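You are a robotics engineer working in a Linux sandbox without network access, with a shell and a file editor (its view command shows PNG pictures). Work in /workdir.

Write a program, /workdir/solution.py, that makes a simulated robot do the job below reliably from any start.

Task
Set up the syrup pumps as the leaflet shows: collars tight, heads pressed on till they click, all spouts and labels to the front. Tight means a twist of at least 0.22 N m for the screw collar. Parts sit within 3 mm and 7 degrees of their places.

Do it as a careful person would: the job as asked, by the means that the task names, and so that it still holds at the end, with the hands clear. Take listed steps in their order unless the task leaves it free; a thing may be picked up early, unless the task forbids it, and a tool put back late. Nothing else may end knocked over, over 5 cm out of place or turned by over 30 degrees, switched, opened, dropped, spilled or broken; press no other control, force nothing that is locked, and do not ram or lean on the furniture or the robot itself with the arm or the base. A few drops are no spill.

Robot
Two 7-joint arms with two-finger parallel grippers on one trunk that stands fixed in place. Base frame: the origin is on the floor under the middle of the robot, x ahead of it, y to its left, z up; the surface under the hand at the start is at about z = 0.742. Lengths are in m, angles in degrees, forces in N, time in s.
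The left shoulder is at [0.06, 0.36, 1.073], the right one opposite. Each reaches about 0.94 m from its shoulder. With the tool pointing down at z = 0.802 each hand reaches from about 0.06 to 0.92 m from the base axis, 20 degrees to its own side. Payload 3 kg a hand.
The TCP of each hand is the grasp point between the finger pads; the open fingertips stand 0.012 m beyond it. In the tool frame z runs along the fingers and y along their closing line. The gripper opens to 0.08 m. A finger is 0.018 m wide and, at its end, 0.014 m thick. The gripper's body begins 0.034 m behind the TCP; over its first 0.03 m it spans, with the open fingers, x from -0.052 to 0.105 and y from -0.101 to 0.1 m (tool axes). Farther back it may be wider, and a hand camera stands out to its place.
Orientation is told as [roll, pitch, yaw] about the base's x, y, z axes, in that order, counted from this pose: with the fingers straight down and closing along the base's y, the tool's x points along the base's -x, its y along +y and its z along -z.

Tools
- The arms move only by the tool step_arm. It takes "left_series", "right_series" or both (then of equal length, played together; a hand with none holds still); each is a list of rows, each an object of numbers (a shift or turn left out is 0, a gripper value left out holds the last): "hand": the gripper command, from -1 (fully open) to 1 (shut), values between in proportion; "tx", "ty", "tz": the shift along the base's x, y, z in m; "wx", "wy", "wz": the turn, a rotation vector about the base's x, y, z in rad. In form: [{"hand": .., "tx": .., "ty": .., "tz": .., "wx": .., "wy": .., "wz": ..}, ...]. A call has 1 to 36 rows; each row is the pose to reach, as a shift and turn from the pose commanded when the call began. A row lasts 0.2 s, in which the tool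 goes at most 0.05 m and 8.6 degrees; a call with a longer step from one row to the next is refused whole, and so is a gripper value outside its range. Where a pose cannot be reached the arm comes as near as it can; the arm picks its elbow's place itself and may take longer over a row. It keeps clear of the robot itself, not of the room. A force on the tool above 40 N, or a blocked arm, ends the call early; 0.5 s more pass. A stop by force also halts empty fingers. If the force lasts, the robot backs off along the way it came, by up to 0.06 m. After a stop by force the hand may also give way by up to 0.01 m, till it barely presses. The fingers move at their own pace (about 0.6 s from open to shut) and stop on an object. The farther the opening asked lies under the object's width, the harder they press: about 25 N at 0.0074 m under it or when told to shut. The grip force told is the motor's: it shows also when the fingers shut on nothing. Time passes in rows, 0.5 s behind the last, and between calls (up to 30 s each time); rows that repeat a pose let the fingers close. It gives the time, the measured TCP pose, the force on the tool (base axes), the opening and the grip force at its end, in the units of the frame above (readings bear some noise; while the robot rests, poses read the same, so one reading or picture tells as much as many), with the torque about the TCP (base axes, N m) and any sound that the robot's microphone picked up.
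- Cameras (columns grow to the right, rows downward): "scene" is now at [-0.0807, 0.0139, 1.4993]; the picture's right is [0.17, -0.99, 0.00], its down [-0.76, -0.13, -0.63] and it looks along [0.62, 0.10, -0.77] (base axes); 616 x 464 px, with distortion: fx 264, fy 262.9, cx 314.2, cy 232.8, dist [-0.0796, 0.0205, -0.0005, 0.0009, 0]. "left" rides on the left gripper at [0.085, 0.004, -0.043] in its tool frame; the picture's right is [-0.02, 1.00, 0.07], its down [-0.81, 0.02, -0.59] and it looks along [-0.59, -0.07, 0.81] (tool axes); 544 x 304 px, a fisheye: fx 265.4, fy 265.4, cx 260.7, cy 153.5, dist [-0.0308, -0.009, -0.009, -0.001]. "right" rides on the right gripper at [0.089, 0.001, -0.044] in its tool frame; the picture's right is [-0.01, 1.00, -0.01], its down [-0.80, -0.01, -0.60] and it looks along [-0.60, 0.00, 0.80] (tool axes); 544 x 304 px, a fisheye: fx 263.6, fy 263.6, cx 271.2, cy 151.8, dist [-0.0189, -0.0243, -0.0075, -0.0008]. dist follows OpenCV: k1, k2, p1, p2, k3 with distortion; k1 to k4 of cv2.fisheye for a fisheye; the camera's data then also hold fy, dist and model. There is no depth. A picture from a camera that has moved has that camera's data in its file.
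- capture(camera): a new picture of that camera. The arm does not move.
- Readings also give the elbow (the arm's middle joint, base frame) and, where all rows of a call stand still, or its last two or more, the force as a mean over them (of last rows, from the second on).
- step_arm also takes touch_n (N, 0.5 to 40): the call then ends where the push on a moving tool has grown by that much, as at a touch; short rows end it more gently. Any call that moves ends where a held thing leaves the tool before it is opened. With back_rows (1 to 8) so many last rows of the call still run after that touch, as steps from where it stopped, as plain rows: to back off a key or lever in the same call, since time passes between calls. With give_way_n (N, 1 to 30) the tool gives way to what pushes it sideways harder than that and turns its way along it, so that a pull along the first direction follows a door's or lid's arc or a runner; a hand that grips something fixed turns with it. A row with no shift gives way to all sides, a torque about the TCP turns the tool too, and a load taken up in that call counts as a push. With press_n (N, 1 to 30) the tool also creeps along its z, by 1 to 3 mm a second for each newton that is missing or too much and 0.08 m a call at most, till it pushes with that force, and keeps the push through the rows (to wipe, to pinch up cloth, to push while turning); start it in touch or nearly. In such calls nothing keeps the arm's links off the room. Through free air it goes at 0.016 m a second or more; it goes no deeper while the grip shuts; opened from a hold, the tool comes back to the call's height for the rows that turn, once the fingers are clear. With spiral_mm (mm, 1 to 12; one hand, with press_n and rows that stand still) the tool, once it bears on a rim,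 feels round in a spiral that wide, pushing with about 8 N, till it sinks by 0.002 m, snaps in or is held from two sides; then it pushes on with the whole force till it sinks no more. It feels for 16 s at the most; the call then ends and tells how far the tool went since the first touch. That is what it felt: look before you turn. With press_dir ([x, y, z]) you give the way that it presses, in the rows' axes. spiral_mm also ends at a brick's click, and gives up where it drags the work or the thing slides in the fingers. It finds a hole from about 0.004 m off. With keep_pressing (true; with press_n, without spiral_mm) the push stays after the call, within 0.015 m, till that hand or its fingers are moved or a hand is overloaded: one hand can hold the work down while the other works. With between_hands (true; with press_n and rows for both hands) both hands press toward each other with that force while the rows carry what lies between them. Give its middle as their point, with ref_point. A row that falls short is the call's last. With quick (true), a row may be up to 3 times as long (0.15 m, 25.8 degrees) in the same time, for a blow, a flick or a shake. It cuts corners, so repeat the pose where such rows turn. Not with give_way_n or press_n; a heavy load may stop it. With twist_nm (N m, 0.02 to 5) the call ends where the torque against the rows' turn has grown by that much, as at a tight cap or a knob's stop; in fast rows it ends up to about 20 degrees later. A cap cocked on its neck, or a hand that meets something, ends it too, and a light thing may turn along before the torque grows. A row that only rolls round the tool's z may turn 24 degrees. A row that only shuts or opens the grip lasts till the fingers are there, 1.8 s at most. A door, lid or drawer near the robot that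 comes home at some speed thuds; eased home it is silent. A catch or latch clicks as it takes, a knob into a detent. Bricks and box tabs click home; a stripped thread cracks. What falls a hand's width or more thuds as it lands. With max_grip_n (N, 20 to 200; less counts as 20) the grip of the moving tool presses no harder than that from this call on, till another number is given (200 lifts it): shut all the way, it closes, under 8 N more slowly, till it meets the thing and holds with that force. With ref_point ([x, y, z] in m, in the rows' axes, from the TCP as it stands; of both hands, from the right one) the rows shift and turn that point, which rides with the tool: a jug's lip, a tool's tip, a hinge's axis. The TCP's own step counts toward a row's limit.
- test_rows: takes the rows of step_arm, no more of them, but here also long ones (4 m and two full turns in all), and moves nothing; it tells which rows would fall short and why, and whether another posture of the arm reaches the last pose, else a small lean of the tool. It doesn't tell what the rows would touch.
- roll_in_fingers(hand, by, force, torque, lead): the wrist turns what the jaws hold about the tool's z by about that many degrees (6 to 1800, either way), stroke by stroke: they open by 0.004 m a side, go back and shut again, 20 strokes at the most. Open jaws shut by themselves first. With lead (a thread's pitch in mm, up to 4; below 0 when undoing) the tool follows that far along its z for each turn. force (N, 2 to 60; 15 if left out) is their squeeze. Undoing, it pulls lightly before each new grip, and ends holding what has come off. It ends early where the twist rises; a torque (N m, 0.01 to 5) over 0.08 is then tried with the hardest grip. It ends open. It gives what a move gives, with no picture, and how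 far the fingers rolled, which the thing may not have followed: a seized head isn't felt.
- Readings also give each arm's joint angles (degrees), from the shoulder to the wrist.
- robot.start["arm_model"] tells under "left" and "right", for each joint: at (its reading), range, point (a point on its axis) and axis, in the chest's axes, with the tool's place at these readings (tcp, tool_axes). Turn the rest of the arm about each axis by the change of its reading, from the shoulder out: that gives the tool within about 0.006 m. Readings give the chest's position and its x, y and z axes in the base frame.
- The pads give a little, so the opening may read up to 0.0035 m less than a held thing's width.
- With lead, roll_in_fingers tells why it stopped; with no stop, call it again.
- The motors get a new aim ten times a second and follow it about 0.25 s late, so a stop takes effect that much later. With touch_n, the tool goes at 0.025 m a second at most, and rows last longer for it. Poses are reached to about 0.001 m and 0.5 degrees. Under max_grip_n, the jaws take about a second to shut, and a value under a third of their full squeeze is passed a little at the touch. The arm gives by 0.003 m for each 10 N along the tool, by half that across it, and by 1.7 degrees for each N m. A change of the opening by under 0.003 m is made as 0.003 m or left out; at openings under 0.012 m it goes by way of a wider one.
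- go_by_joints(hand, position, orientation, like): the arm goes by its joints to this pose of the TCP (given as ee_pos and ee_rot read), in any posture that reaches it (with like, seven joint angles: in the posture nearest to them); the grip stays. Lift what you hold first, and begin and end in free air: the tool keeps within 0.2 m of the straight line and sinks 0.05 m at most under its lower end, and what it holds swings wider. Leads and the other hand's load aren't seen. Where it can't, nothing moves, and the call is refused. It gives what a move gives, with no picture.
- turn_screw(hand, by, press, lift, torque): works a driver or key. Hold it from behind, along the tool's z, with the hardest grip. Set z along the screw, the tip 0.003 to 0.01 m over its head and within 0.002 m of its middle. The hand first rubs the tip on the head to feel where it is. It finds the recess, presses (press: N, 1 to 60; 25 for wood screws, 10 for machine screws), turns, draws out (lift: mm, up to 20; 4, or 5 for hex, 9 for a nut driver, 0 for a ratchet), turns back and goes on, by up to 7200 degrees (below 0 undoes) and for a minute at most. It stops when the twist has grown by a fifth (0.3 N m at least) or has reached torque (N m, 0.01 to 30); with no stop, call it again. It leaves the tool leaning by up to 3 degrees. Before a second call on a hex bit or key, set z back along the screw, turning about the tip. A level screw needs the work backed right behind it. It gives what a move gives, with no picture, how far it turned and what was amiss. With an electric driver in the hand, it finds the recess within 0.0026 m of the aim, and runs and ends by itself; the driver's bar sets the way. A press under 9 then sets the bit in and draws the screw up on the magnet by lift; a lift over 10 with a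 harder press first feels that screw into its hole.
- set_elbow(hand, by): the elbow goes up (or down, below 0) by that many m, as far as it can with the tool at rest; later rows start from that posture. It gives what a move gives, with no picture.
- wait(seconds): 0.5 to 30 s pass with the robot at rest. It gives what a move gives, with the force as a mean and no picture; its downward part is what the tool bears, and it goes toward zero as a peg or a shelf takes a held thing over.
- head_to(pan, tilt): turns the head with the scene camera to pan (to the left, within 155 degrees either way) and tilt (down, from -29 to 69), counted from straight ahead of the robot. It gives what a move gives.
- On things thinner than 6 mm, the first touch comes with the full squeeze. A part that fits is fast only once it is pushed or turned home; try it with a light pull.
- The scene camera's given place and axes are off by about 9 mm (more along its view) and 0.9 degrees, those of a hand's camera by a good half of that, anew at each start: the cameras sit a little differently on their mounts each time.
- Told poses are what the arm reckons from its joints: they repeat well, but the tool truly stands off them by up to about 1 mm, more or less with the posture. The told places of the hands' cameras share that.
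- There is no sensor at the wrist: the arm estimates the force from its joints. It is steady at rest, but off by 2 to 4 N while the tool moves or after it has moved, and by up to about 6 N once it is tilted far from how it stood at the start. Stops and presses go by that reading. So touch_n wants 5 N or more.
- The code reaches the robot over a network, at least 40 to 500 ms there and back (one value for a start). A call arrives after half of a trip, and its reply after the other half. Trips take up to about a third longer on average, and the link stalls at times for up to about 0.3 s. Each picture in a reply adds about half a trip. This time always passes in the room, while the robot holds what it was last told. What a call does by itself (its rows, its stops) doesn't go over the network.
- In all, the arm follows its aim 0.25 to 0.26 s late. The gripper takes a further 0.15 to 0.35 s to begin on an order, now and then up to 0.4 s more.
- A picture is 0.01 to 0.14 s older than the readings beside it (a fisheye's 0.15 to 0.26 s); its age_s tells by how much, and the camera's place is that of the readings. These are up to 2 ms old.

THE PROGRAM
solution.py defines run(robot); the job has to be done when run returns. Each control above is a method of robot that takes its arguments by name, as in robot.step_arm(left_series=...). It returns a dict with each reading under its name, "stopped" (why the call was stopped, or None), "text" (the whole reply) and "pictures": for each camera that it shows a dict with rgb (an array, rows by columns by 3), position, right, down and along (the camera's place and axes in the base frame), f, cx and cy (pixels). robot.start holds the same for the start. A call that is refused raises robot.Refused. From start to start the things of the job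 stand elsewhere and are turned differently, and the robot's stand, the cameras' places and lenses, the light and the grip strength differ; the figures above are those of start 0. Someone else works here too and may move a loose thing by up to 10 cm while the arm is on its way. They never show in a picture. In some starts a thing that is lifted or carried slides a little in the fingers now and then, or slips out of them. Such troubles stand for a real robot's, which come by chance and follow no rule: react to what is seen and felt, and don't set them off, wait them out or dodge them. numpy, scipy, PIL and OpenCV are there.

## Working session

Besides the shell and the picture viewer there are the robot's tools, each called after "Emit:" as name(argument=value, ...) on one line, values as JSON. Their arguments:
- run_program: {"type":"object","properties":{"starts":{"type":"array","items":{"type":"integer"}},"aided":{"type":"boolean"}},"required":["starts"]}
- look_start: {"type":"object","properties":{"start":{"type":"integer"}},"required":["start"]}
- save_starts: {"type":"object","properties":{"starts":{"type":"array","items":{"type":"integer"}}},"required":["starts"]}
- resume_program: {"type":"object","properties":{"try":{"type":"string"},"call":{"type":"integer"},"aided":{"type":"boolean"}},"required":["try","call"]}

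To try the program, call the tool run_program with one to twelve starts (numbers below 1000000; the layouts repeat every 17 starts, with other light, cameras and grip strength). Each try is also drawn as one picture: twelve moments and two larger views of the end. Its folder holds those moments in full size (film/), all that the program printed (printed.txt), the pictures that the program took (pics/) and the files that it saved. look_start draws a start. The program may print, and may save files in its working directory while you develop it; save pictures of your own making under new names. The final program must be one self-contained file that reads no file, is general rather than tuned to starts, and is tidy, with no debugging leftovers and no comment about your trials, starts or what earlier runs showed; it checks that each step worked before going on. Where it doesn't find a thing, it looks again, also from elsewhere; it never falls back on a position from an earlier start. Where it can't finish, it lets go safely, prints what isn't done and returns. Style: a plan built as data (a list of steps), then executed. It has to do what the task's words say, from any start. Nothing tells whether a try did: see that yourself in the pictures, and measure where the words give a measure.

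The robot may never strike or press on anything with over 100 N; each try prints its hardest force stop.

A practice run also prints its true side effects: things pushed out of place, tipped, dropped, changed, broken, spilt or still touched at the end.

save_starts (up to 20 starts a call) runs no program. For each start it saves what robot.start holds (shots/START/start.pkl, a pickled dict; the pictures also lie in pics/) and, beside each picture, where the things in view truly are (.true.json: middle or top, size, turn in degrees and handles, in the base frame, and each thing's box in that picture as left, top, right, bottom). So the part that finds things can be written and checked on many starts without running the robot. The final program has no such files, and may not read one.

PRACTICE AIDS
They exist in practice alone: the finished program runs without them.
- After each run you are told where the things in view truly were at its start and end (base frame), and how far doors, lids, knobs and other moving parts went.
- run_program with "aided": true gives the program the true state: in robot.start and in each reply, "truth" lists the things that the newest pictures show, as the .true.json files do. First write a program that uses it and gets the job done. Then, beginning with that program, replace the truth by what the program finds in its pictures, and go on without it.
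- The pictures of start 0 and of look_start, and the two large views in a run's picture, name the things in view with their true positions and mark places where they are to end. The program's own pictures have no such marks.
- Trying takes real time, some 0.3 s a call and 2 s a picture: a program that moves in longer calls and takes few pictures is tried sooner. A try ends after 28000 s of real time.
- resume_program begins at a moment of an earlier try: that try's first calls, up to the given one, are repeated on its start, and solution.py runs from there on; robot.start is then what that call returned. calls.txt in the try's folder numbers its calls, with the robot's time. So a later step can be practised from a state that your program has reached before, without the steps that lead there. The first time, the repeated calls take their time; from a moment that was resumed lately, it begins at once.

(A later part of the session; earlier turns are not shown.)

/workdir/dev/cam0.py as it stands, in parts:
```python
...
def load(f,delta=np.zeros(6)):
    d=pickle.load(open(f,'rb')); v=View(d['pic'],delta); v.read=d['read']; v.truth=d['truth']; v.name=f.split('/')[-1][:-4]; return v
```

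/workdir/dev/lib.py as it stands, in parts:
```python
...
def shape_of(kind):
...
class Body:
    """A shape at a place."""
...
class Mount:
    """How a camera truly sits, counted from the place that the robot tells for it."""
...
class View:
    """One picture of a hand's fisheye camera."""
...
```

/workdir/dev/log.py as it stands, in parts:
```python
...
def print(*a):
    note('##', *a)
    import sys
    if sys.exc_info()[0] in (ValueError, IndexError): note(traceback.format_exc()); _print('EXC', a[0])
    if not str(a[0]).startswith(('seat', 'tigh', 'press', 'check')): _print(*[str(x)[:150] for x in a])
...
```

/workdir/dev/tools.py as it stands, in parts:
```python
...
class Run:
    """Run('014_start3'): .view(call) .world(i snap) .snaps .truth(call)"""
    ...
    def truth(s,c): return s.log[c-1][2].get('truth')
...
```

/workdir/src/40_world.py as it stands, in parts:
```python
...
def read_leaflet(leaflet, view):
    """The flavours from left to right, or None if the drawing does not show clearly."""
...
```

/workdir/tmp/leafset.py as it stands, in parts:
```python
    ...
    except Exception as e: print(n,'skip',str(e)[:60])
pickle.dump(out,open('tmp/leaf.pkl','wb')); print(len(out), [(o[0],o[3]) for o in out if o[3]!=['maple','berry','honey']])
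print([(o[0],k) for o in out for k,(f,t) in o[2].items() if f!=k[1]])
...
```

View /workdir/tmp/a.png

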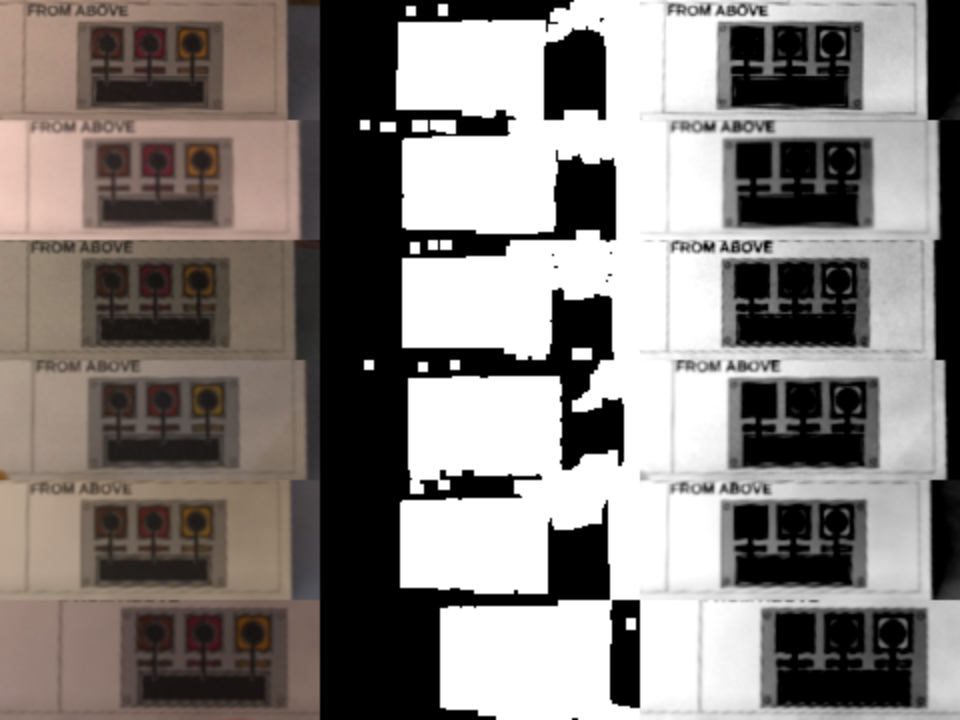

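```bash
cd /workdir && cat > tmp/tleaf.py <<'E'
import sys; sys.path.insert(0,'dev')
from tools import *
import pickle,collections
D=pickle.load(open('tmp/leaf.pkl','rb')); rng=np.random.default_rng(0)
C=collections.Counter(); C0=collections.Counter()
for n,rgb,t,o,(P,sc,p,err_,tool,w) in D:
    v=View({**p,'rgb':cv2.imdecode(p['rgb'],1)},Mount(err_,True,None),tool,w)
    L=Body('leaflet',shape_of('leaflet'),P,sc,'metal')
    r=read_leaflet(L,v); C0[str(r)]+=1
    if not r: print(n,end=' ')
    for i in range(15):
        Q=P.copy(); Q[:2,3]+=rng.uniform(-1,1,2)*(0.012,0.05)
        r=read_leaflet(replace(L,pose=Q,scale=sc*rng.uniform(.93,1.07)),v); C[str(r)]+=1
print(dict(C0),dict(C))
E
for t in 0.3 0.35 0.4 0.45; do sed -i -E "s/logs\[\.\.\., 2\] < -0\.[0-9]+, np.ones\(\(5, 5/logs[..., 2] < -$t, np.ones((5, 5/" src/40_world.py; dev/build.sh dev/log.py; echo $t; python3 tmp/tleaf.py; done
```

```text
0.3
{"['maple', 'berry', 'honey']": 78} {"['maple', 'berry', 'honey']": 1127, 'None': 43}
0.35
{"['maple', 'berry', 'honey']": 78} {"['maple', 'berry', 'honey']": 1021, 'None': 149}
0.4
038_start68 039_start78 043_start103 043_start113 {"['maple', 'berry', 'honey']": 74, 'None': 4} {'None': 414, "['maple', 'berry', 'honey']": 756}
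0.45
021_start10 021_start15 021_start16 025_start11 025_start12 025_start18 025_start33 029_start39 029_start45 029_start46 029_start52 031_start41 031_start43 031_start44 031_start47 031_start48 031_start49 031_start50 034_start54 034_start55 034_start57 034_start58 034_start60 038_start68 038_start69 038_start70 038_start72 038_start74 038_start75 038_start76 039_start78 039_start80 039_start84 039_start86 041_start101 041_start91 041_start92 041_start93 041_start95 041_start96 041_start97 041_start98 041_start99 043_start103 043_start106 043_start108 043_start110 043_start111 043_start112 043_start113 {'None': 50, "['maple', 'berry', 'honey']": 28} {'None': 725, "['maple', 'berry', 'honey']": 445}
```

```bash
cd /workdir && sed -i -E "s/logs\[\.\.\., 2\] < -0\.[0-9]+, np.ones\(\(5, 5/logs[..., 2] < -0.3, np.ones((5, 5/" src/40_world.py; dev/build.sh dev/log.py; cat tmp/cb.py; python3 tmp/cb.py 043 | tail -20; cat src/70_handling.py
```

```text
import pickle,sys,re,glob,numpy as np
for run in sorted(sum([glob.glob(f'runs/{a}*') for a in sys.argv[1:]],[])):
    try: d=pickle.load(open(run+'/log.pkl','rb'))
    except Exception: continue
    txt=open(run+'/log.txt').read()
    winds=[int(m) for m in re.findall(r'\[(\d+)\]\s+wind_up',txt)]
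    out=[]
    for w in winds:
        n,k,r=d['log'][w-4]
        side=[('left' if 'left_series' in kk else 'right') for nn,kk,rr in d["log"][w-30:w] if nn=='step_arm'][0]
        p=np.array(r[side+'_ee_pos'][:2]); last=None; ev=[]; tot=0
        for i,(n,k,r) in enumerate(d['log']):
            if i<w-1: continue
            T=[t for t in r.get('truth') or [] if np.linalg.norm(np.array(t['centre'][:2])-p)<0.012]
            c=[t for t in T if 'collar' in t['name']]; b=[t for t in T if 'bottle' in t['name']]
            s='left' if 'left_series' in k else 'right'
            near=n=='step_arm' and np.linalg.norm(np.array(r[s+'_ee_pos'][:2])-p)<0.03
            if c and b:
                y=c[0]['yaw']-b[0]['yaw']
                if last is not None:
                    dy=(y-last+180)%360-180; tot+=dy
                    if abs(dy)>1.5 or (near and 'spiral_mm' in k): ev.append(f"{i+1}:{'spiral' if 'spiral_mm' in k else 'press' if 'press_n' in k else n}{dy:+.0f}")
                last=y
            elif near and 'spiral_mm' in k: ev.append(f'{i+1}:spiral?')
        out.append(f'{tot:+.0f}'+str(ev or ''))
    print(run[5:],*out)
043_start102 -1 +0 +0
043_start103 -1 +0
043_start104 +1 -1 -1
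043_start105 +1 +1 +0
043_start106 +0 +0 +1
043_start107 -1 +0 -4['733:wait-2'] +0
043_start108 +1 +0 +51['929:step_arm+51']
043_start109 +11['764:step_arm+11'] +1 +0
043_start110 -1 +0 +0
043_start111 +1 +0 +1
043_start112 +0 +0 -1
043_start113 +0 +0 -1


# ---------------------------------------------------------------------------------------------- handling

@dataclass(frozen=True)
class Seat:
    """How a kind of part sits on the thing under it. Lengths are in mm."""
    base: str
    x: float
    z: float
    spins: tuple        # turns about the vertical that leave it right
    rim: float          # how far above the seat it can first meet something
    leeway: float       # up to this height above the seat it has gone in
    askew: float = 6.5  # by how many degrees it may seem to be turned


ANY_SPIN = tuple(range(0, 360, 30))
SEATS = {
    "trough": Seat("rack", TRAY_X, FLOOR, (0, 180), 8, 2.7),
    "plate": Seat("rack", SLOT_X, FLOOR, (0,), 14, 4),
    "bottle": Seat("rack", POCKET_X, FLOOR, (0,), 33, 4),
    "stem": Seat("bottle", 0, 11, ANY_SPIN, 109, 4),
    "collar": Seat("stem", 0, 103, ANY_SPIN, 60, 12),
    "head": Seat("stem", 0, 144, (0,), 17, 8.5, askew=3),
}
STEM_TOP, THREAD_PITCH, THREAD_TRAVEL, UPSIDE_DOWN_PROUD = 155.0, 3.0, 7.5, 14.5
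PLACE_TOLERANCE, TIGHT = 3 * MM, 0.22
CLINGING_FORCE, CLICK_FORCE = 8, 30

# The offsets from which a part feels for its seat, one after the other.
OFFSETS = [0 * X, 0 * X, *directions(Z, 2.2 * MM * Y, (0, 120, 240, 180, 300, 60))]

# How far a load may be expected to lie off in the fingers, and how it may have slid (mm) and swung in them.
IN_HAND_SLACK = np.array([1 * MM, 0.1 * MM, 1 * MM, 0.003, 0.01, 0.003])
SLIDES = [(0, angle) for angle in (0, -8, 8, -17, 17, -30, 30)] + [(slide, 0) for slide in (7, 14, 21, 28)]


class Hands:
    """Takes parts, seats them, screws and presses."""

    def __init__(self, rig):
        self.rig, self.world, self.planner = rig, rig.world, rig.planner
        self.origin = None      # where the latest part was taken

    def sits(self, part, goal):
        """Whether the part is in its seat."""
        seat, offset = SEATS[part.kind], part.pose[:3, 3] - goal[:3, 3]
        if seat.spins == ANY_SPIN:
            offset = part.to_base(part.shape.high * Z) - part.at(goal).to_base(part.shape.high * Z)
            angle = angle_between(part.pose[:3, 2], Z)
        else:
            angle = min(gap_between(part.pose, goal @ turn(Z, spin))[1] for spin in seat.spins)
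        return (np.linalg.norm(offset[:2]) < PLACE_TOLERANCE and -10 * MM < offset[2] < seat.leeway * MM
                and angle < seat.askew)

    @staticmethod
    def standoff(part, tool):
        """The shift back along the tool that brings the fingertips clear of the part."""
        local = apply(inverse(tool), part.to_base(part.shape.cloud))
        return shift((local[np.abs(local[:, 0]) < 0.03, 2].min(initial=0.0) - (FINGERTIP + 12) * MM) * Z)

    @staticmethod
    def shut(part, arm, grip):
        """Shuts the fingers on the part, which they centre and square up."""
        arm.set_opening(0)
        if not grip.width * (0.6 if grip.rough else 1) - 4.5 * MM < arm.opening < grip.width + 2.5 * MM:
            part.lost = True
            raise Trouble(f"the fingers did not close on the {part.kind}")
        slip = (inverse(part.pose @ grip.tool) @ arm.pose)[:3, 3] * (1, 0, 1)
        arm.load, arm.grip = part, replace(grip, tool=grip.tool @ shift(slip))

    def take(self, part, arm, grip):
        """Takes the part, after a look from just above it that it is still there."""
        back = self.standoff(part, part.pose @ grip.tool) @ shift(-0.02 * grip.rough * Z)
        opening = self.planner.opening_for(part, part.pose @ grip.tool, grip.width)
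        with self.planner.trying(part.pose @ grip.tool):
            self.rig.travel(arm, part.pose @ grip.tool @ back, opening)
            if not self.world.confirm(part, [arm.picture()]):
                raise Trouble(f"the {part.kind} is no longer where it was")
            self.origin = part.pose
            arm.creep(part.pose @ grip.tool)
            self.shut(part, arm, grip)
        if grip.rough:
            arm.move(arm.pose @ back)

    def hand_over(self, first, second):
        """Passes the load from the arm of the first leg to that of the second."""
        giver, taker, part = first.arm, second.arm, first.arm.load
        approach = second.grip.tool @ shift(-0.08 * Z)
        self.rig.travel(giver, first.place @ giver.grip.tool)
        self.measure_load(giver)
        giver.move(first.place @ giver.grip.tool)
        self.rig.travel(taker, part.pose @ approach, second.grip.width + 4 * LEAST_GAP, alone=False)
        self.measure_load(giver, doubt=0.04, views=[taker.picture()])
        with self.planner.trying(first.place @ first.grip.tool):
            if room_between(giver.grip, second.grip) < 0:
                raise Trouble(f"the {part.kind} has turned too far in the fingers")
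            taker.move(part.pose @ approach)
            taker.creep(part.pose @ second.grip.tool)
            self.shut(part, taker, second.grip)
        self.let_go(giver, giver.grip.width + 3 * LEAST_GAP)
        giver.move(giver.pose @ shift(-0.05 * Z))

    def measure_load(self, arm, doubt=0.17, views=()):
        """Finds how the load lies in the fingers. It counts as slid or swung if that fits better by the doubt."""
        part, views, tool = arm.load, [arm.picture(), *views], arm.pose
        others = self.world.bodies(but=[part]) + [views[0].fingers]
        lever = np.eye(6)
        lever[:3, 3:] = np.cross(part.pose[:3, 3] - tool[:3, 3], np.eye(3))
        spread = lever @ np.kron(np.eye(2), tool[:3, :3]) * IN_HAND_SLACK
        if part.kind == "head" or arm.grip.rough:
            spread[:, [3, 5]] *= 10
        slack, held = spread @ spread.T, part.at(part.pose)
        merit = fit(held, views, others, slack, (5, 4, 4, 3, 3), stray=0.4 * MM)
        merits, trust = ({}, 0) if arm.has_closed_in else ({held: merit}, merit)
        downward = tool[2, 1] * tool[:3, 1] - Z
        for slide, angle in SLIDES:
            slid = part.at(shift(slide * MM * downward) @ tool @ turn(Y, angle) @ inverse(tool) @ part.pose)
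            merit = fit(slid, views, others, 9 * slack, (15, 11, 8, 6, 4, 3, 3), stray=0.4 * MM)
            distance, swung = gap_between(slid.pose @ arm.grip.tool, tool)
            merits[slid] = merit - doubt - swung / 300 - 50 * distance * trust
        part.pose = max(merits, key=merits.get).pose
        arm.grip = replace(arm.grip, tool=inverse(part.pose) @ tool, width=min(arm.grip.width, arm.opening + 3 * MM))

    def carry(self, arm, place):
        """Lifts the load, higher if it has slid, brings it over the place and sees how it lies in the fingers."""
        arm.move(self.rig.skyway(arm, place @ arm.grip.tool)[0])
        if arm.has_closed_in:
            self.measure_load(arm)
        self.rig.cross(arm, place @ arm.grip.tool)
        self.measure_load(arm)

    def lower(self, arm, goal):
        """Lowers the load till it sits at the goal, feeling round in a spiral where it bears on a rim.

        A head only gets a light push there, as stirring the stem would work the collar loose."""
        part, seat = arm.load, SEATS[arm.load.kind]
        deep_enough = goal[2, 3] + seat.leeway * MM * part.scale + arm.grip.drop / 1.5
        height = seat.rim * MM * part.scale + 12 * MM
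        self.carry(arm, shift(height * Z) @ goal)
        with self.planner.trying(goal @ arm.grip.tool):
            for offset in OFFSETS:
                seated = shift(offset) @ goal @ arm.grip.tool
                if clearance(shift(arm.grip.drop * Z) @ seated, arm.grip.width, self.world.cloud([part])) < -2 * MM:
                    raise Trouble(f"the {part.kind} has slid too far in the fingers")
                self.rig.descend(arm, shift(height * Z) @ seated)
                arm.creep(shift(height * Z) @ seated)
                touched = arm.feel(shift((arm.grip.drop or -2 * MM) * Z) @ seated)
                on_rim = touched and (arm.grip.drop or part.pose[2, 3] > deep_enough)
                if on_rim and part.kind == "head":
                    arm.press_down(10)
                elif on_rim:
                    arm.spiral()
                if part.pose[2, 3] < deep_enough:
                    return
                arm.move(shift(6 * MM * Z) @ arm.pose)
                self.measure_load(arm, doubt=0.04)
                height = part.pose[2, 3] - goal[2, 3]
            raise Trouble(f"the {part.kind} does not go into its seat")

    def let_go(self, arm, opening=None):
        """Opens the fingers and draws them back from the load.

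        They are rocked loose if a pad clings to it; at a bottle's thin wall that need not show as a pull."""
        part, arm.load = arm.load, None
        opening = opening or self.planner.opening_for(part, arm.pose, max(arm.opening, arm.grip.width))
        arm.set_opening(opening)
        for again, (axis, angle) in enumerate([(Z, 3), (Y, 3), (Z, 5), (Y, 5)]):
            pull = abs(arm.reading("wrist_force") @ arm.pose[:3, 1])
            if arm.opening < opening - 4 * MM or pull > CLINGING_FORCE or (part.kind == "bottle" and not again):
                arm.follow([arm.aim @ turn(axis, angle * step) for step in (1, 2, 3, 2, 1, 0, -1, -2, -3, -2, -1, 0)])
        arm.move(arm.pose @ self.standoff(part, arm.pose))

    def set_down(self, arm, place):
        """Lowers the load onto the table at the place and lets it go."""
        part = arm.load
        self.carry(arm, place)
        self.rig.descend(arm, shift(25 * MM * Z) @ place @ arm.grip.tool)
        arm.feel(shift(-1.5 * MM * Z) @ place @ arm.grip.tool)
        self.let_go(arm)
        part.pose, part.steady = place, False

    def put_down(self, arm):
        """Puts the load back where it was taken or on a free place, or else on whatever is under it."""
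        part, arm.grip = arm.load, replace(arm.grip, drop=0.0)
        places = [self.origin, *self.world.free_places(part)]
        costs = self.planner.costs(part, places, [arm.grip])[self.rig.arms.index(arm), :, 0]
        costs[0] += -2 if self.origin[2, 2] > 0.99 and not arm.grip.rough else np.inf
        with suppress(Trouble):
            if np.isinf(costs.min()):
                self.rig.travel(arm, shift((places[1] - part.pose)[:3, 3] * (1, 1, 0)) @ arm.pose)
            elif costs.argmin():
                self.set_down(arm, places[costs.argmin()])
            else:
                self.lower(arm, self.origin)
                self.let_go(arm)
                part.pose = self.origin
        if arm.load is not None:
            arm.feel(shift((self.world.table - arm.pose[2, 3]) * Z) @ arm.pose)
            self.let_go(arm)

    def bring(self, part, goal):
        """Brings the part to its seat, or to where it can be taken in a better grip. A head is pressed on at once."""
        legs, seated = self.planner.legs(part, [goal @ turn(Z, spin) for spin in SEATS[part.kind].spins])
        self.take(part, legs[0].arm, legs[0].grip)
        if len(legs) > 1:
            self.hand_over(*legs)
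        arm, place, clicks = legs[-1].arm, legs[-1].place, self.rig.link.clicks
        if not seated:
            self.set_down(arm, place)
            return
        self.lower(arm, place)
        if part.kind == "head":
            arm.press_down(CLICK_FORCE)
            part.fast, part.steady = self.rig.link.clicks > clicks, False
        self.let_go(arm)
        if part.kind == "head" and not part.fast:
            self.press(part, place)
        part.pose = pose(place[:3, :3], (*part.pose[:2, 3], place[2, 3]))

    @staticmethod
    def upright_tool(arm, point):
        """The pose straight down at the point that leaves the wrist in the middle of its range."""
        tools = [shift(point) @ turn(Z, yaw) @ DOWN for yaw in range(0, 360, 15)]
        return tools[np.argmin(np.abs(np.degrees(arm.kinematics.solve(tools)[0][:, 6]) - WRIST_MIDDLE))]

    def stand_over(self, point, opening):
        """Brings the TCP of the handier arm to the point, straight from above; returns that arm."""
        arm = max(self.rig.arms, key=lambda arm: arm.spare([self.upright_tool(arm, point)])[0])
        self.rig.travel(arm, self.upright_tool(arm, point), opening)
        return arm

    @staticmethod
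    def run_down(arm, point):
        """Rolls the collar between the fingers till the twist rises, for five turns at most."""
        for _ in range(10):
            arm.move(pose(arm.pose[:3, :3], point + THREAD_PITCH * MM / 2 * Z))
            reply = arm.command("roll_in_fingers", hand=arm.side, by=180, force=15, torque=0.4, lead=THREAD_PITCH)
            if reply["stopped"]:
                return

    @staticmethod
    def sound(arm, depth):
        """The height of what the fingertips meet within this depth under them."""
        tool = arm.aim
        touched, height = arm.feel(shift(-depth * Z) @ tool), arm.pose[2, 3] - FINGERTIP * MM - REBOUND
        arm.move(tool)
        if not touched:
            raise Trouble("the fingertips met nothing")
        return height

    @staticmethod
    def wind_up(arm):
        """Grips the collar and turns on till it is well tight or the fingers slip; returns the twist that it bore.

        The torque reading has an offset, which is taken in the same turn with the fingers open."""
        opening, idle, gripped = arm.opening, arm.roll(4, 1.5), []
        arm.set_opening(0)
        while len(gripped) < 6 or (len(gripped) < 16 and np.mean(gripped[-6:]) - np.mean(idle) < 2 * TIGHT):
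            gripped += arm.roll(2, 3.5)
        arm.set_opening(opening)
        return np.convolve(gripped, np.ones(6) / 6, "valid").max() - np.mean(idle + arm.roll(4, 1.5))

    def tighten(self, collar, stem):
        """Runs the collar down its thread, feels that it is down, and winds it tight, with the palm over the stem."""
        point = stem.to_base(STEM_TOP * MM * Z) - (PALM - 2) * MM * Z
        point[:2] = (point + collar.middle)[:2] / 2
        down = shift((*point[:2], self.world.seat_pose("collar", stem, 0)[2, 3] - THREAD_TRAVEL * MM * collar.scale))
        opening = 2 * collar.shape.high[0] * collar.scale + 12 * MM
        arm = self.stand_over(point + THREAD_PITCH * MM / 2 * Z, opening)
        self.run_down(arm, point)
        arm.move(self.upright_tool(arm, point + 28 * MM * Z))
        arm.set_opening(24 * MM)
        proud = self.sound(arm, 31 * MM) - collar.at(down).corners[:, 2].max()
        if proud > UPSIDE_DOWN_PROUD * MM * collar.scale:
            collar.pose = shift((proud + collar.shape.high[2] * collar.scale) * Z) @ down @ turn(X, 180)
        if proud > THREAD_PITCH * MM:
            raise Trouble("the collar's thread does not take")
        collar.pose, collar.fast, stem.fast = down, True, True
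        arm.set_opening(opening)
        for margin in (0.05, 0.03, 0.01):
            arm.move(self.upright_tool(arm, point))
            if self.wind_up(arm) > TIGHT + margin:
                return
        raise Trouble("the collar does not come tight")

    def press(self, head, goal):
        """Presses the head home and level with the shut fingertips, less hard if it has clicked already."""
        top = head.at(goal).to_base(head.shape.high * Z)
        arm, clicks = self.stand_over(top + (FINGERTIP + 22) * MM * Z, opening=0), self.rig.link.clicks
        tool = arm.aim
        if not arm.feel(shift(-28 * MM * Z) @ tool):
            head.fast = False
            raise Trouble("the head was not felt")
        arm.press_down(CLICK_FORCE - 10 * head.fast)
        head.fast |= self.rig.link.clicks > clicks
        arm.move(tool)
        if self.sound(arm, 28 * MM) > top[2] + 2.5 * MM and not head.fast:
            raise Trouble("the head does not click")
        head.pose, head.fast = shift(goal[:3, 3]) @ turn(Z, heading(head.pose[:3, 0])), True

    def turn_spout(self, head, goal):
        """Turns a head that is fast on its stem to the front, by its knob."""
        knob, opening = head.to_base((head.shape.high - 1.5 * MM) * Z), 2 * head.shape.high[0] + 14 * MM
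        ways = [[shift(knob) @ turn(Z, heading(place[:3, 0]) + side) @ DOWN for place in (head.pose, goal)]
                for side in (0, 180)]
        arm, (start, end) = max(itertools.product(self.rig.arms, ways), key=lambda way: way[0].spare(way[1]).min())
        self.rig.travel(arm, start, opening)
        arm.set_opening(0)
        arm.move(end)
        arm.set_opening(opening)
```

```bash
cd /workdir && dev/L 043_start108 905 945 170; dev/C 043_start108 922 940 50; echo; dev/L 043_start109 745 772 170; dev/C 043_start109 759 768 50; grep -n "def press_down" -A16 src/50_arm.py; grep -n "def feel" -A14 src/50_arm.py; grep -n "def follow" -A28 src/50_arm.py
```

```text
[905] step_arm left [0.584 0.0109 0.9186] F [0.6, -0.1, -1.0] stopped in row 9 touch
[905] lowered [0.4 0.1 7.2]
[906] step_arm left [0.5856 0.0099 0.9117] F [-3.6, 5.4, 29.6] heard: snap
[910] STEP seat head (bay 3) t 2323 cpu 181
[917] confirm True 0.78 0.78 0.8 moved 0.3 0.1 err -0.2 -0.2 0.5 yaw -0 tilt 1/0
[917] legs [('left', 30, 0, 'lean', 0, [0.571, -0.066, 0.888])] True from [0.717 0.299 0.763]
[921] confirm True 0.44 0.47 0.56 moved 0.1 0.4 err -0.1 0.0 0.5 yaw 0 tilt 1/0
[926] measure_load 0.35 0.48 0.37 max 0.52 moved 0.4 0.3 err 1.5 3.4 1.3 yaw -7 tilt 0/1
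[929] step_arm left [ 0.571 -0.0667 0.9191] F [0.6, 1.1, -2.1] stopped in row 10 touch
[929] lowered [ 0.5 -0.5 7.1]
[930] step_arm left [ 0.5724 -0.0678 0.9123] F [-0.9, 3.0, 29.7] heard: snap
[934] STEP press head (bay 1) t 2375 cpu 182
[941] step_arm right [0.5952 0.0859 0.9245] F [1.8, -1.1, -0.7] stopped in row 10 touch
922 step l 2348.6 [0.688 0.303 0.775] [ 0  0 -8] w 0.0479 [1.7, 0.1, -0.9] 9 (4, [-0.0, -0.0, -0.025]) 
923 step l 2350.2 [0.688 0.303 0.775] [ 0  0 -8] w 0.0294 [1.4, 0.0, 1.7]  (2, [0.0, 0.0, 0.0]) 
924 step l 2354.5 [0.688 0.302 0.957] [ 0  0 -8] w 0.0291 [0.7, 0.6, -0.9]  (17, [-0.0, -0.0, 0.182]) 
925 go_b l 2359.1 [ 0.571 -0.066  0.957] [  0   0 171] w 0.0291 [2.4, 1.3, -0.6]   
926 capt l None [ 0.571 -0.066  0.957] [  0   0 171] w 0.0291 [2.4, 1.3, -0.6]   taken
927 step l 2361.5 [ 0.57  -0.066  0.939] [  0   0 170] w 0.0291 [0.2, -0.8, -0.7] 9 (3, [-0.0, 0.0, -0.017]) 
928 step l 2362.8 [ 0.57  -0.066  0.939] [  0   0 170] w 0.0291 [0.3, -1.0, -0.9] 9 (2, [0.0, -0.0, 0.0]) 
929 step l 2365.6 [ 0.571 -0.067  0.919] [  0   0 170] w 0.0291 [0.6, 1.1, -2.1] 5.5 (10, [0.0, -0.0, -0.029]) stopped in row 10 (left hand): the force on the to
930 step l 2368.4 [ 0.572 -0.068  0.912] [  0   1 170] w 0.0291 [-0.9, 3.0, 29.7]  (10, [0.0, 0.0, 0.0]) heard: snap
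931 step l 2369.7 [ 0.572 -0.067  0.912] [  0   0 170] w 0.0291 [3.6, -0.3, 8.4]  (2, [0.0, 0.0, 0.013]) 
932 step l 2371.8 [ 0.572 -0.067  0.912] [  0   0 170] w 0.0481 [1.5, 1.0, -0.9]  (2, [0.0, 0.0, 0.0]) 
933 step l 2373.4 [ 0.57  -0.066  0.932] [  0   0 170] w 0.0481 [1.1, 0.0, -1.2]  (4, [-0.0, 0.0, 0.025]) 
934 step l 2374.6 [ 0.571 -0.067  0.937] [  0   0 170] w 0.0481 [0.7, -0.8, -1.5]  (2, [0.001, -0.001, 0.005]) 
935 step l 2375.9 [ 0.571 -0.067  0.945] [  0   0 170] w 0.0481 [1.2, 1.3, -0.7]  (2, [-0.0, -0.0, 0.008]) 
936 go_b l 2379.1 [0.389 0.297 1.066] [  0   0 -71] w 0.0481 [0.8, 0.4, -0.3]   
937 go_b l 2381.5 [0.28  0.516 1.143] [0 0 0] w 0.0481 [0.9, 0.3, -1.9]   
938 go_b r 2384.9 [ 0.492 -0.116  1.016] [ 0  0 58] w 0.0801 [0.7, -2.7, -2.5]   
939 go_b r 2387.3 [0.596 0.085 0.947] [ 0  0 90] w 0.0801 [1.6, -2.9, -1.5]   
940 step r 2390.1 [0.596 0.086 0.947] [ 0  0 90] w 0.0 [1.2, -2.2, -0.9]  (2, [0.0, 0.0, 0.0]) 

[749] confirm True 0.81 0.81 0.86 moved 0.2 0.1 err 0.3 0.8 -0.8 yaw -0 tilt 0/0
[749] legs [('left', 30, 1, 'lean', 0, [0.716, -0.034, 0.882])] True from [0.736 0.076 0.759]
[757] confirm True 0.65 0.65 0.74 moved 0.3 0.0 err 0.1 0.5 -0.8 yaw -0 tilt 0/0
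[762] measure_load 0.65 0.58 0.41 max 0.83 moved 1.2 1.2 err -0.5 -0.0 1.6 yaw -1 tilt 1/4
[764] step_arm left [ 0.7165 -0.0333 0.9126] F [-0.8, 0.3, -1.7] stopped in row 10 touch
[764] lowered [0.4 0.7 6.4]
[765] step_arm left [ 0.7184 -0.0351 0.9048] F [-6.8, 1.5, 30.5] heard: snap
[769] STEP seat head (bay 2) t 1991 cpu 179
759 step l 1972.5 [0.765 0.08  0.77 ] [   0    0 -137] w 0.0293 [-0.2, -0.5, -1.2]  (2, [0.0, 0.0, 0.0]) 
760 step l 1976.3 [0.765 0.08  0.936] [   0    0 -137] w 0.0293 [1.4, -0.6, -1.7]  (15, [0.0, 0.0, 0.165]) 
761 go_b l 1977.7 [ 0.717 -0.035  0.935] [   0    0 -158] w 0.0293 [1.5, 0.4, 0.1]   
762 capt l None [ 0.717 -0.035  0.935] [   0    0 -158] w 0.0293 [1.5, 0.4, 0.1]   taken
763 step l 1979.7 [ 0.717 -0.033  0.934] [   1    0 -157] w 0.0293 [1.0, -1.3, 0.2] 9 (2, [-0.0, 0.001, -0.002]) 
764 step l 1982.5 [ 0.716 -0.033  0.913] [   1    0 -157] w 0.0293 [-0.8, 0.3, -1.7] 5.5 (10, [-0.0, -0.0, -0.029]) stopped in row 10 (left hand): the force on the to
765 step l 1985.3 [ 0.718 -0.035  0.905] [   2    1 -157] w 0.0293 [-6.8, 1.5, 30.5]  (10, [0.0, 0.0, 0.0]) heard: snap
766 step l 1986.5 [ 0.717 -0.035  0.905] [   2    1 -157] w 0.0293 [-1.7, -1.0, 11.0]  (2, [0.0, 0.0, 0.013]) 
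767 step l 1988.5 [ 0.717 -0.034  0.905] [   2    1 -157] w 0.0483 [0.0, -0.4, -1.0]  (2, [0.0, 0.0, 0.0]) 
768 step l 1990.1 [ 0.716 -0.032  0.92 ] [   1    0 -157] w 0.0483 [1.5, 0.4, -1.9]  (4, [-0.0, 0.001, 0.024]) 
252:    def press_down(self, force):
253-        """Presses down, then takes back most of the way by which the arm has given."""
254-        if not self.follow([self.aim] * 10, press_n=force, press_dir=[0, 0, -1])["stopped"]:
255-            self.follow([shift(0.42 * MM * force * Z) @ self.aim] * 2)
256-
257-    def set_opening(self, opening):
258-        self.follow([self.aim] * 2, opening)
259-
260-    def roll(self, steps, angle):
261-        """Rolls the tool on in small steps; returns the torque about the vertical at rest after each."""
262-        start, torques = self.aim, []
263-        for step in range(steps):
264-            replies = [self.follow([start @ turn(Z, angle * (step + third / 3)) for third in (1, 2, 3)])]
265-            replies += [self.link.call("wait", seconds=0.5) for _ in range(2)]
266-            torques.append(np.mean([reply[f"{self.side}_ft_torque"][2] for reply in replies]))
267-        return torques
244:    def feel(self, target, force=5.5):
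245-        """Moves toward the target till the tool or its load touches something; returns whether it did."""
246-        return bool(self.follow(self.route(target, TOUCH_SPEED), touch_n=force)["stopped"])
247-
248-    def spiral(self):
249-        """Feels round for a way down."""
250-        self.follow([self.aim] * 3, press_n=8, press_dir=[0, 0, -1], spiral_mm=4)
251-
252-    def press_down(self, force):
253-        """Presses down, then takes back most of the way by which the arm has given."""
254-        if not self.follow([self.aim] * 10, press_n=force, press_dir=[0, 0, -1])["stopped"]:
255-            self.follow([shift(0.42 * MM * force * Z) @ self.aim] * 2)
256-
257-    def set_opening(self, opening):
258-        self.follow([self.aim] * 2, opening)
196:    def follow(self, poses, opening=None, **options):
197-        """Plays the poses as rows; returns the last reply, which tells whether something stopped them."""
198-        hand = {} if opening is None else {"hand": float(np.clip(1 - 2 * opening / FULL_OPENING, -1, 1))}
199-        for first in range(0, len(poses), MAX_ROWS):
200-            chunk = poses[first:first + MAX_ROWS]
201-            rows = [dict(zip(("tx", "ty", "tz", "wx", "wy", "wz"), twist_between(self.aim, p).tolist()), **hand)
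202-                    for p in chunk]
203-            reply = self.command("step_arm", **{f"{self.side}_series": rows}, **options)
204-            distance, angle = gap_between(self.pose, chunk[-1])
205-            if reply["stopped"] or distance > 0.01:
206-                break
207-            if distance < 2 * MM and angle < 1.5 and "press_n" not in options:
208-                self.aim = nudged(chunk[-1], 0.35 * twist_between(chunk[-1], self.pose))
209-        return reply
210-
211-    def is_at(self, target):
212-        distance, angle = gap_between(self.pose, target)
213-        return distance < 6 * MM and angle < 4
214-
215-    def check_arrival(self, target, reply):
216-        if not self.is_at(target):
217-            raise Trouble(f"the {self.side} arm did not arrive: {reply['stopped'] or 'it fell short'}")
218-
219-    def move(self, target, speed=NEAR_SPEED, **options):
220-        """Moves straight to the target. After a press the rows count from too deep, so a second go may be needed."""
221-        for least_distance, least_angle in ((0.2 * MM, 0.3), (3 * MM, 3), (6 * MM, 4)):
222-            distance, angle = gap_between(self.pose, target)
223-            if distance < least_distance and angle < least_angle:
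224-                return
```

```bash
cd /workdir && cat > tmp/tcol.py <<'E'
import sys; sys.path.insert(0,'dev')
from tools import *
n,a,b=sys.argv[1],int(sys.argv[2]),int(sys.argv[3]); r=Run(n); ref=int(sys.argv[4]); side=sys.argv[5] if len(sys.argv)>5 else 'left'
p=np.array(r.log[ref-1][2][side+'_ee_pos'][:2]); last=None
for c in range(a,b+1):
    T=[t for t in r.truth(c) or [] if np.linalg.norm(np.array(t['centre'][:2])-p)<0.04 and 'plate' not in t['name']]
    s=' | '.join(f"{t['name'].split()[1]} {np.round(np.array(t['centre'])*1e3,1).tolist()} y{t['yaw']:.0f} t{t['tilt']:.1f}" for t in T)
    if s!=last and s: print(c,r.log[c-1][0][:4],s); last=s
E
python3 tmp/tcol.py 043_start108 800 936 929 | cut -c1-200 | tail -22; echo; python3 tmp/tcol.py 043_start109 740 768 764 | cut -c1-200
```

```text
800 go_b stem [571.0, -67.0, 827.0] y57 t0.0 | bottle [570.0, -66.0, 801.0] y-100 t0.0 | collar [570.0, -66.0, 854.0] y148 t0.0
925 go_b stem [571.0, -67.0, 827.0] y57 t0.0 | bottle [570.0, -66.0, 801.0] y-100 t0.0 | collar [570.0, -66.0, 854.0] y148 t0.0 | head [541.0, -65.0, 944.0] y-92 t1.0
926 capt stem [571.0, -67.0, 827.0] y57 t0.0 | bottle [570.0, -66.0, 801.0] y-100 t0.0 | collar [570.0, -66.0, 854.0] y148 t0.0 | head [541.0, -65.0, 944.0] y-93 t1.0
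927 step stem [571.0, -67.0, 827.0] y57 t0.0 | bottle [570.0, -66.0, 801.0] y-100 t0.0 | collar [570.0, -66.0, 854.0] y148 t0.0 | head [541.0, -64.0, 927.0] y-93 t1.0
929 step stem [571.0, -67.0, 828.0] y62 t0.0 | bottle [570.0, -66.0, 801.0] y-99 t0.0 | collar [570.0, -66.0, 854.0] y-160 t0.0 | head [541.0, -65.0, 906.0] y-93 t2.0
930 step stem [571.0, -67.0, 827.0] y63 t0.0 | bottle [570.0, -67.0, 801.0] y-99 t0.0 | collar [571.0, -67.0, 854.0] y-160 t0.0 | head [543.0, -66.0, 900.0] y-93 t1.0
931 step stem [571.0, -67.0, 827.0] y63 t0.0 | bottle [570.0, -67.0, 801.0] y-99 t0.0 | collar [570.0, -66.0, 854.0] y-160 t0.0 | head [542.0, -66.0, 901.0] y-93 t0.0
932 step stem [571.0, -67.0, 827.0] y63 t0.0 | bottle [570.0, -67.0, 801.0] y-99 t0.0 | collar [570.0, -67.0, 854.0] y-160 t0.0 | head [542.0, -66.0, 901.0] y-93 t0.0

740 go_b bottle [716.0, -34.0, 795.0] y-103 t0.0 | stem [717.0, -34.0, 821.0] y154 t0.0 | collar [716.0, -34.0, 848.0] y-123 t0.0
761 go_b bottle [716.0, -34.0, 795.0] y-103 t0.0 | stem [717.0, -34.0, 821.0] y154 t0.0 | collar [716.0, -34.0, 848.0] y-123 t0.0 | head [689.0, -29.0, 922.0] y-102 t4.0
762 capt bottle [716.0, -34.0, 795.0] y-103 t0.0 | stem [717.0, -34.0, 821.0] y154 t0.0 | collar [716.0, -34.0, 848.0] y-123 t0.0 | head [689.0, -28.0, 922.0] y-102 t4.0
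763 step bottle [716.0, -34.0, 795.0] y-103 t0.0 | stem [717.0, -34.0, 821.0] y154 t0.0 | collar [716.0, -34.0, 848.0] y-123 t0.0 | head [689.0, -27.0, 920.0] y-101 t5.0
764 step bottle [717.0, -33.0, 796.0] y-103 t1.0 | stem [717.0, -34.0, 822.0] y155 t1.0 | collar [718.0, -33.0, 849.0] y-112 t1.0 | head [689.0, -28.0, 900.0] y-101 t4.0
765 step bottle [717.0, -34.0, 795.0] y-103 t1.0 | stem [717.0, -35.0, 821.0] y155 t1.0 | collar [718.0, -35.0, 848.0] y-112 t1.0 | head [690.0, -30.0, 895.0] y-101 t1.0
766 step bottle [717.0, -34.0, 795.0] y-103 t0.0 | stem [717.0, -35.0, 821.0] y155 t0.0 | collar [717.0, -34.0, 848.0] y-112 t0.0 | head [689.0, -29.0, 895.0] y-101 t1.0
767 step bottle [716.0, -34.0, 795.0] y-103 t0.0 | stem [716.0, -34.0, 821.0] y155 t0.0 | collar [716.0, -34.0, 848.0] y-112 t0.0 | head [688.0, -29.0, 894.0] y-101 t1.0
```

```bash
cd /workdir && python3 tmp/cb.py 021 025 029 031 034 038 039 041 | grep "\[" | cut -c1-200; grep -n "TOUCH_SPEED\|NEAR_SPEED" src/50_arm.py | head -4; sed -n 176,195p src/50_arm.py; ls runs/043_start108; sed -n 927,931p runs/043_start108/calls.txt | cut -c1-400
```

```text
021_start10 +1 +0['767:spiral+0'] +0
021_start16 +0['1057:spiral+0'] +0
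025_start33 +0 +1['1432:spiral+0'] +1['1524:spiral+0']
029_start39 -1 +0 -1['897:spiral+0']
031_start40 +38['812:spiral+38'] +1 +1
031_start41 +0['920:spiral+0'] +1 -1
031_start44 +1 +1 +0['976:spiral+0']
031_start47 +1 +1['785:spiral-1'] +0
031_start49 +0['822:spiral+0'] +0 +1['915:spiral+0']
6:TRAVEL_SPEED, NEAR_SPEED, TOUCH_SPEED = 0.2, 0.06, 0.015
219:    def move(self, target, speed=NEAR_SPEED, **options):
246:        return bool(self.follow(self.route(target, TOUCH_SPEED), touch_n=force)["stopped"])

    def route(self, target, speed):
        """Rows straight to the target, turning the way that the wrist's range allows."""
        spin = 0.0
        if gap_between(self.pose, target)[1] > 20:
            spin = self.kinematics.heading_change(self.joints, self.kinematics.solve([target])[0][0])
        return glide(self.pose, target, speed, spin)

    def command(self, name, **arguments):
        """Makes a call that moves this arm. The load goes along, and has to be there afterwards."""
        reply = self.link.call(name, **arguments)
        self.aim = self.pose
        if self.load is not None:
            self.load.pose = self.pose @ inverse(self.grip.tool)
            if "left the tool" in (reply["stopped"] or "") or self.opening < 0.6 * self.grip.width - 2.5 * MM:
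                part, self.load = self.load, None
                part.lost = True
                raise Trouble(f"the {part.kind} has slipped out of the fingers")
        return reply

calls.txt
film
film.png
log.pkl
log.txt
pics
printed.txt
solution.py
927 2361.5 s step_arm
928 2362.8 s step_arm
929 2365.6 s step_arm
930 2368.4 s step_arm
931 2369.7 s step_arm
```

```bash
cd /workdir; dev/p <<'E'
r=Run('043_start108'); n,k,d=r.log[928]; print({a:(b if a!='left_series' else [b[0],b[-1],len(b)]) for a,b in k.items()}); print(d['text']); print(d.keys())
import json; json.dump(k,open('tmp/k929.json','w'))
E
cat > dev/exp8.py <<E
import numpy as np
K=$(cat tmp/k929.json)
E
cat >> dev/exp8.py <<'E'
def show(tag,r):
    p=np.array([.571,-.067]); T={t['name'].split()[1]:t for t in r.get('truth') or [] if np.linalg.norm(np.array(t['centre'][:2])-p)<0.04}
    print(tag,np.round(np.array(r['left_ee_pos'])*1e3,1).tolist(),r['left_wrist_force'],*[f"{n} {T[n]['centre'][2]*1e3:.0f} y{T[n]['yaw']:.0f} t{T[n]['tilt']:.0f}" for n in('collar','stem','bottle','head') if n in T], r.get('heard') or '')
def run(robot):
    r=robot.step_arm(**K); show('same',r); print([l for l in r['text'].split('\n') if not l.startswith(('left','right','chest','head pan','truth'))])
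E
cp dev/exp8.py solution.py
```

```text
{'left_series': [{'tx': -0.00023924737810410157, 'ty': 6.623318800860756e-05, 'tz': -0.0031767979285816095, 'wx': 0.0013453178999080267, 'wy': 0.00035498323941450435, 'wz': -0.0030313164653517216}, {'tx': 0.00015224833152083228, 'ty': -4.2148392369101284e-05, 'tz': -0.02947469032981409, 'wx': -0.0008562131010519045, 'wy': -0.00022551232925040185, 'wz': 0.0019290194257700413}, 10], 'touch_n': 5.5}
stopped in row 10 (left hand): the force on the tool changed by as much as was asked; the commanded pose now lies on the row's line, as far along as the tool got
dict_keys(['stopped', 'text', 't', 'left_ee_pos', 'left_ee_rot', 'left_wrist_force', 'left_ft_torque', 'left_width', 'left_finger_force', 'left_joint angles', 'left_elbow', 'right_ee_pos', 'right_ee_rot', 'right_wrist_force', 'right_ft_torque', 'right_width', 'right_finger_force', 'right_joint angles', 'right_elbow', "left joints allow a turn about the tool's z of", 'chest position', 'chest axes', 'head pan, tilt', 'stopped in row 10 (left hand)', 'truth', 'pictures', 'left_mean force', 'right_mean force'])
```

Emit:
resume_program(try="043_start108", call=928, aided=true)

```text
start 108: the program ran to its end; ended at 2366 s after 1 calls; force stops 0; side effects: ts head2 is still touched; picture: runs/044_start108/film.png
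truly, at the start (base frame, m): drip trough middle [0.403, 0.048, 0.749], turned -95.0 degrees; maple plate middle [0.44, -0.394, 0.762], turned 91.0 degrees; maple bottle middle [0.513, 0.22, 0.795], turned 96.0 degrees; pump stem middle [0.59, -0.214, 0.818], turned 34.0 degrees; berry plate middle [0.439, -0.25, 0.762], turned 89.0 degrees; berry bottle middle [0.591, 0.344, 0.795], turned 67.0 degrees; pump stem middle [0.582, -0.267, 0.818], turned -126.0 degrees; honey plate middle [0.439, -0.322, 0.762], turned 91.0 degrees; honey bottle middle [0.409, 0.217, 0.795], turned 25.0 degrees; pump stem middle [0.575, -0.321, 0.818], turned -161.0 degrees; screw collar middle [0.365, -0.103, 0.75], turned -126.0 degrees; pump head middle [0.704, 0.407, 0.752], turned -176.0 degrees; screw collar middle [0.365, -0.219, 0.75], turned 29.0 degrees; pump head middle [0.717, 0.299, 0.763], turned 82.0 degrees; screw collar middle [0.351, -0.349, 0.75], turned -124.0 degrees; pump head middle [0.632, 0.169, 0.752], turned -115.0 degrees
truly, at the end (base frame, m): drip trough middle [0.499, 0.024, 0.755], turned -100.0 degrees; maple plate middle [0.549, 0.094, 0.763], turned -100.0 degrees; maple bottle middle [0.596, 0.085, 0.801], turned -100.0 degrees; pump stem middle [0.571, -0.067, 0.828], turned 57.0 degrees; berry plate middle [0.537, 0.017, 0.763], turned -99.0 degrees; berry bottle middle [0.584, 0.01, 0.801], turned -100.0 degrees; pump stem middle [0.584, 0.01, 0.827], turned -135.0 degrees; honey plate middle [0.523, -0.059, 0.763], turned -100.0 degrees; honey bottle middle [0.57, -0.067, 0.801], turned -99.0 degrees; pump stem middle [0.596, 0.085, 0.827], turned -169.0 degrees; screw collar middle [0.584, 0.01, 0.854], turned -14.0 degrees; pump head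 middle [0.555, 0.015, 0.901], turned -99.0 degrees; screw collar middle [0.57, -0.067, 0.854], turned 149.0 degrees; pump head middle [0.541, -0.065, 0.906], turned -93.0 degrees; screw collar middle [0.596, 0.085, 0.854], turned 18.0 degrees; pump head middle [0.567, 0.09, 0.901], turned -99.0 degrees
same [570.9, -66.5, 919.0] [0.6, 1.6, -2.0] collar 854 y149 t0 stem 828 y57 t0 bottle 801 y-99 t0 head 906 y-93 t1 
['t: 2365.6', "stopped in row 10 (left hand): the force on the tool changed by as much as was asked; the commanded pose now lies on the row's line, as far along as the tool got"]
```

```bash
cd /workdir && cat > dev/exp8.py <<'E'
import numpy as np
P=np.array([.571,-.067])
def st(r):
    T={t['name'].split()[1]:t for t in r.get('truth') or [] if np.linalg.norm(np.array(t['centre'][:2])-P)<0.04}; return T
def run(robot):
    out=open('log.txt','w'); r=robot.start; top=np.array(r['left_ee_pos']); rng=np.random.default_rng(1); top[2]-=0.010
    def go(r,p,step,**k):
        d=p-np.array(r['left_ee_pos']); n=max(2,int(np.ceil(np.linalg.norm(d)/step)))
        return robot.step_arm(left_series=[dict(zip(('tx','ty','tz'),(d*(i+1)/n).tolist())) for i in range(n)],**k)
    y=st(r)['collar']['yaw']-st(r)['bottle']['yaw']; ev=[]
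    for i in range(150):
        off=np.append(rng.uniform(-1.5,1.5,2)+(1.0,-0.5),0)*1e-3; sp=(0.003,0.001)[i%3==2]
        r=go(r,top+off,0.004); T0=st(r); y0=T0['collar']['yaw']-T0['bottle']['yaw']
        r=go(r,top+off-(0,0,0.019),sp,touch_n=5.5); T=st(r); y1=T['collar']['yaw']-T['bottle']['yaw']
        d0,d1=(y0-y+180)%360-180,(y1-y0+180)%360-180; y=y1
        print(i,sp,(off[:2]*1e3).round(1),'z %.1f'%(r['left_ee_pos'][2]*1e3),'up %.0f down %.0f'%(d0,d1),'bz',T0['bottle']['centre'][2],T['bottle']['centre'][2],T['bottle']['tilt'],'head',T['head']['yaw'],T['head']['tilt'],r.get('heard') or '',file=out,flush=True)
        if max(abs(d0),abs(d1))>3: ev.append((i,sp,d0,d1))
        if r.get('heard') or T0['bottle']['centre'][2]>0.806: break
    print(i,ev)
E
cp dev/exp8.py solution.py
```

```text
(no output)
```

Emit:
resume_program(try="043_start108", call=928, aided=true)

```text
start 108: the program ran to its end; ended at 2370 s after 4 calls; force stops 0; side effects: ts head2 is still touched; picture: runs/045_start108/film.png
truly, at the start (base frame, m): drip trough middle [0.403, 0.048, 0.749], turned -95.0 degrees; maple plate middle [0.44, -0.394, 0.762], turned 91.0 degrees; maple bottle middle [0.513, 0.22, 0.795], turned 96.0 degrees; pump stem middle [0.59, -0.214, 0.818], turned 34.0 degrees; berry plate middle [0.439, -0.25, 0.762], turned 89.0 degrees; berry bottle middle [0.591, 0.344, 0.795], turned 67.0 degrees; pump stem middle [0.582, -0.267, 0.818], turned -126.0 degrees; honey plate middle [0.439, -0.322, 0.762], turned 91.0 degrees; honey bottle middle [0.409, 0.217, 0.795], turned 25.0 degrees; pump stem middle [0.575, -0.321, 0.818], turned -161.0 degrees; screw collar middle [0.365, -0.103, 0.75], turned -126.0 degrees; pump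 head middle [0.704, 0.407, 0.752], turned -176.0 degrees; screw collar middle [0.365, -0.219, 0.75], turned 29.0 degrees; pump head middle [0.717, 0.299, 0.763], turned 82.0 degrees; screw collar middle [0.351, -0.349, 0.75], turned -124.0 degrees; pump head middle [0.632, 0.169, 0.752], turned -115.0 degrees
truly, at the end (base frame, m): drip trough middle [0.499, 0.024, 0.755], turned -100.0 degrees; maple plate middle [0.549, 0.094, 0.763], turned -100.0 degrees; maple bottle middle [0.596, 0.085, 0.801], turned -100.0 degrees; pump stem middle [0.57, -0.065, 0.828], turned 58.0 degrees; berry plate middle [0.537, 0.017, 0.763], turned -99.0 degrees; berry bottle middle [0.584, 0.01, 0.801], turned -100.0 degrees; pump stem middle [0.584, 0.01, 0.827], turned -135.0 degrees; honey plate middle [0.523, -0.059, 0.763], turned -100.0 degrees; honey bottle middle [0.57, -0.066, 0.801], turned -99.0 degrees; pump stem middle [0.596, 0.085, 0.827], turned -169.0 degrees; screw collar middle [0.584, 0.01, 0.854], turned -14.0 degrees; pump head middle [0.555, 0.015, 0.901], turned -99.0 degrees; screw collar middle [0.569, -0.065, 0.854], turned 149.0 degrees; pump head middle [0.54, -0.063, 0.907], turned -93.0 degrees; screw collar middle [0.596, 0.085, 0.854], turned 18.0 degrees; pump head middle [0.567, 0.09, 0.901], turned -99.0 degrees
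1 []
```

```bash
cd /workdir && cat runs/045_start108/log.txt
```

```text
0 0.003 [1.  0.9] z 919.0 up 0 down 0 bz 0.801 0.801 0 head -93.0 1 
1 0.003 [-0.1  0.8] z 919.3 up 0 down 0 bz 0.811 0.801 1 head -93.0 1 
```

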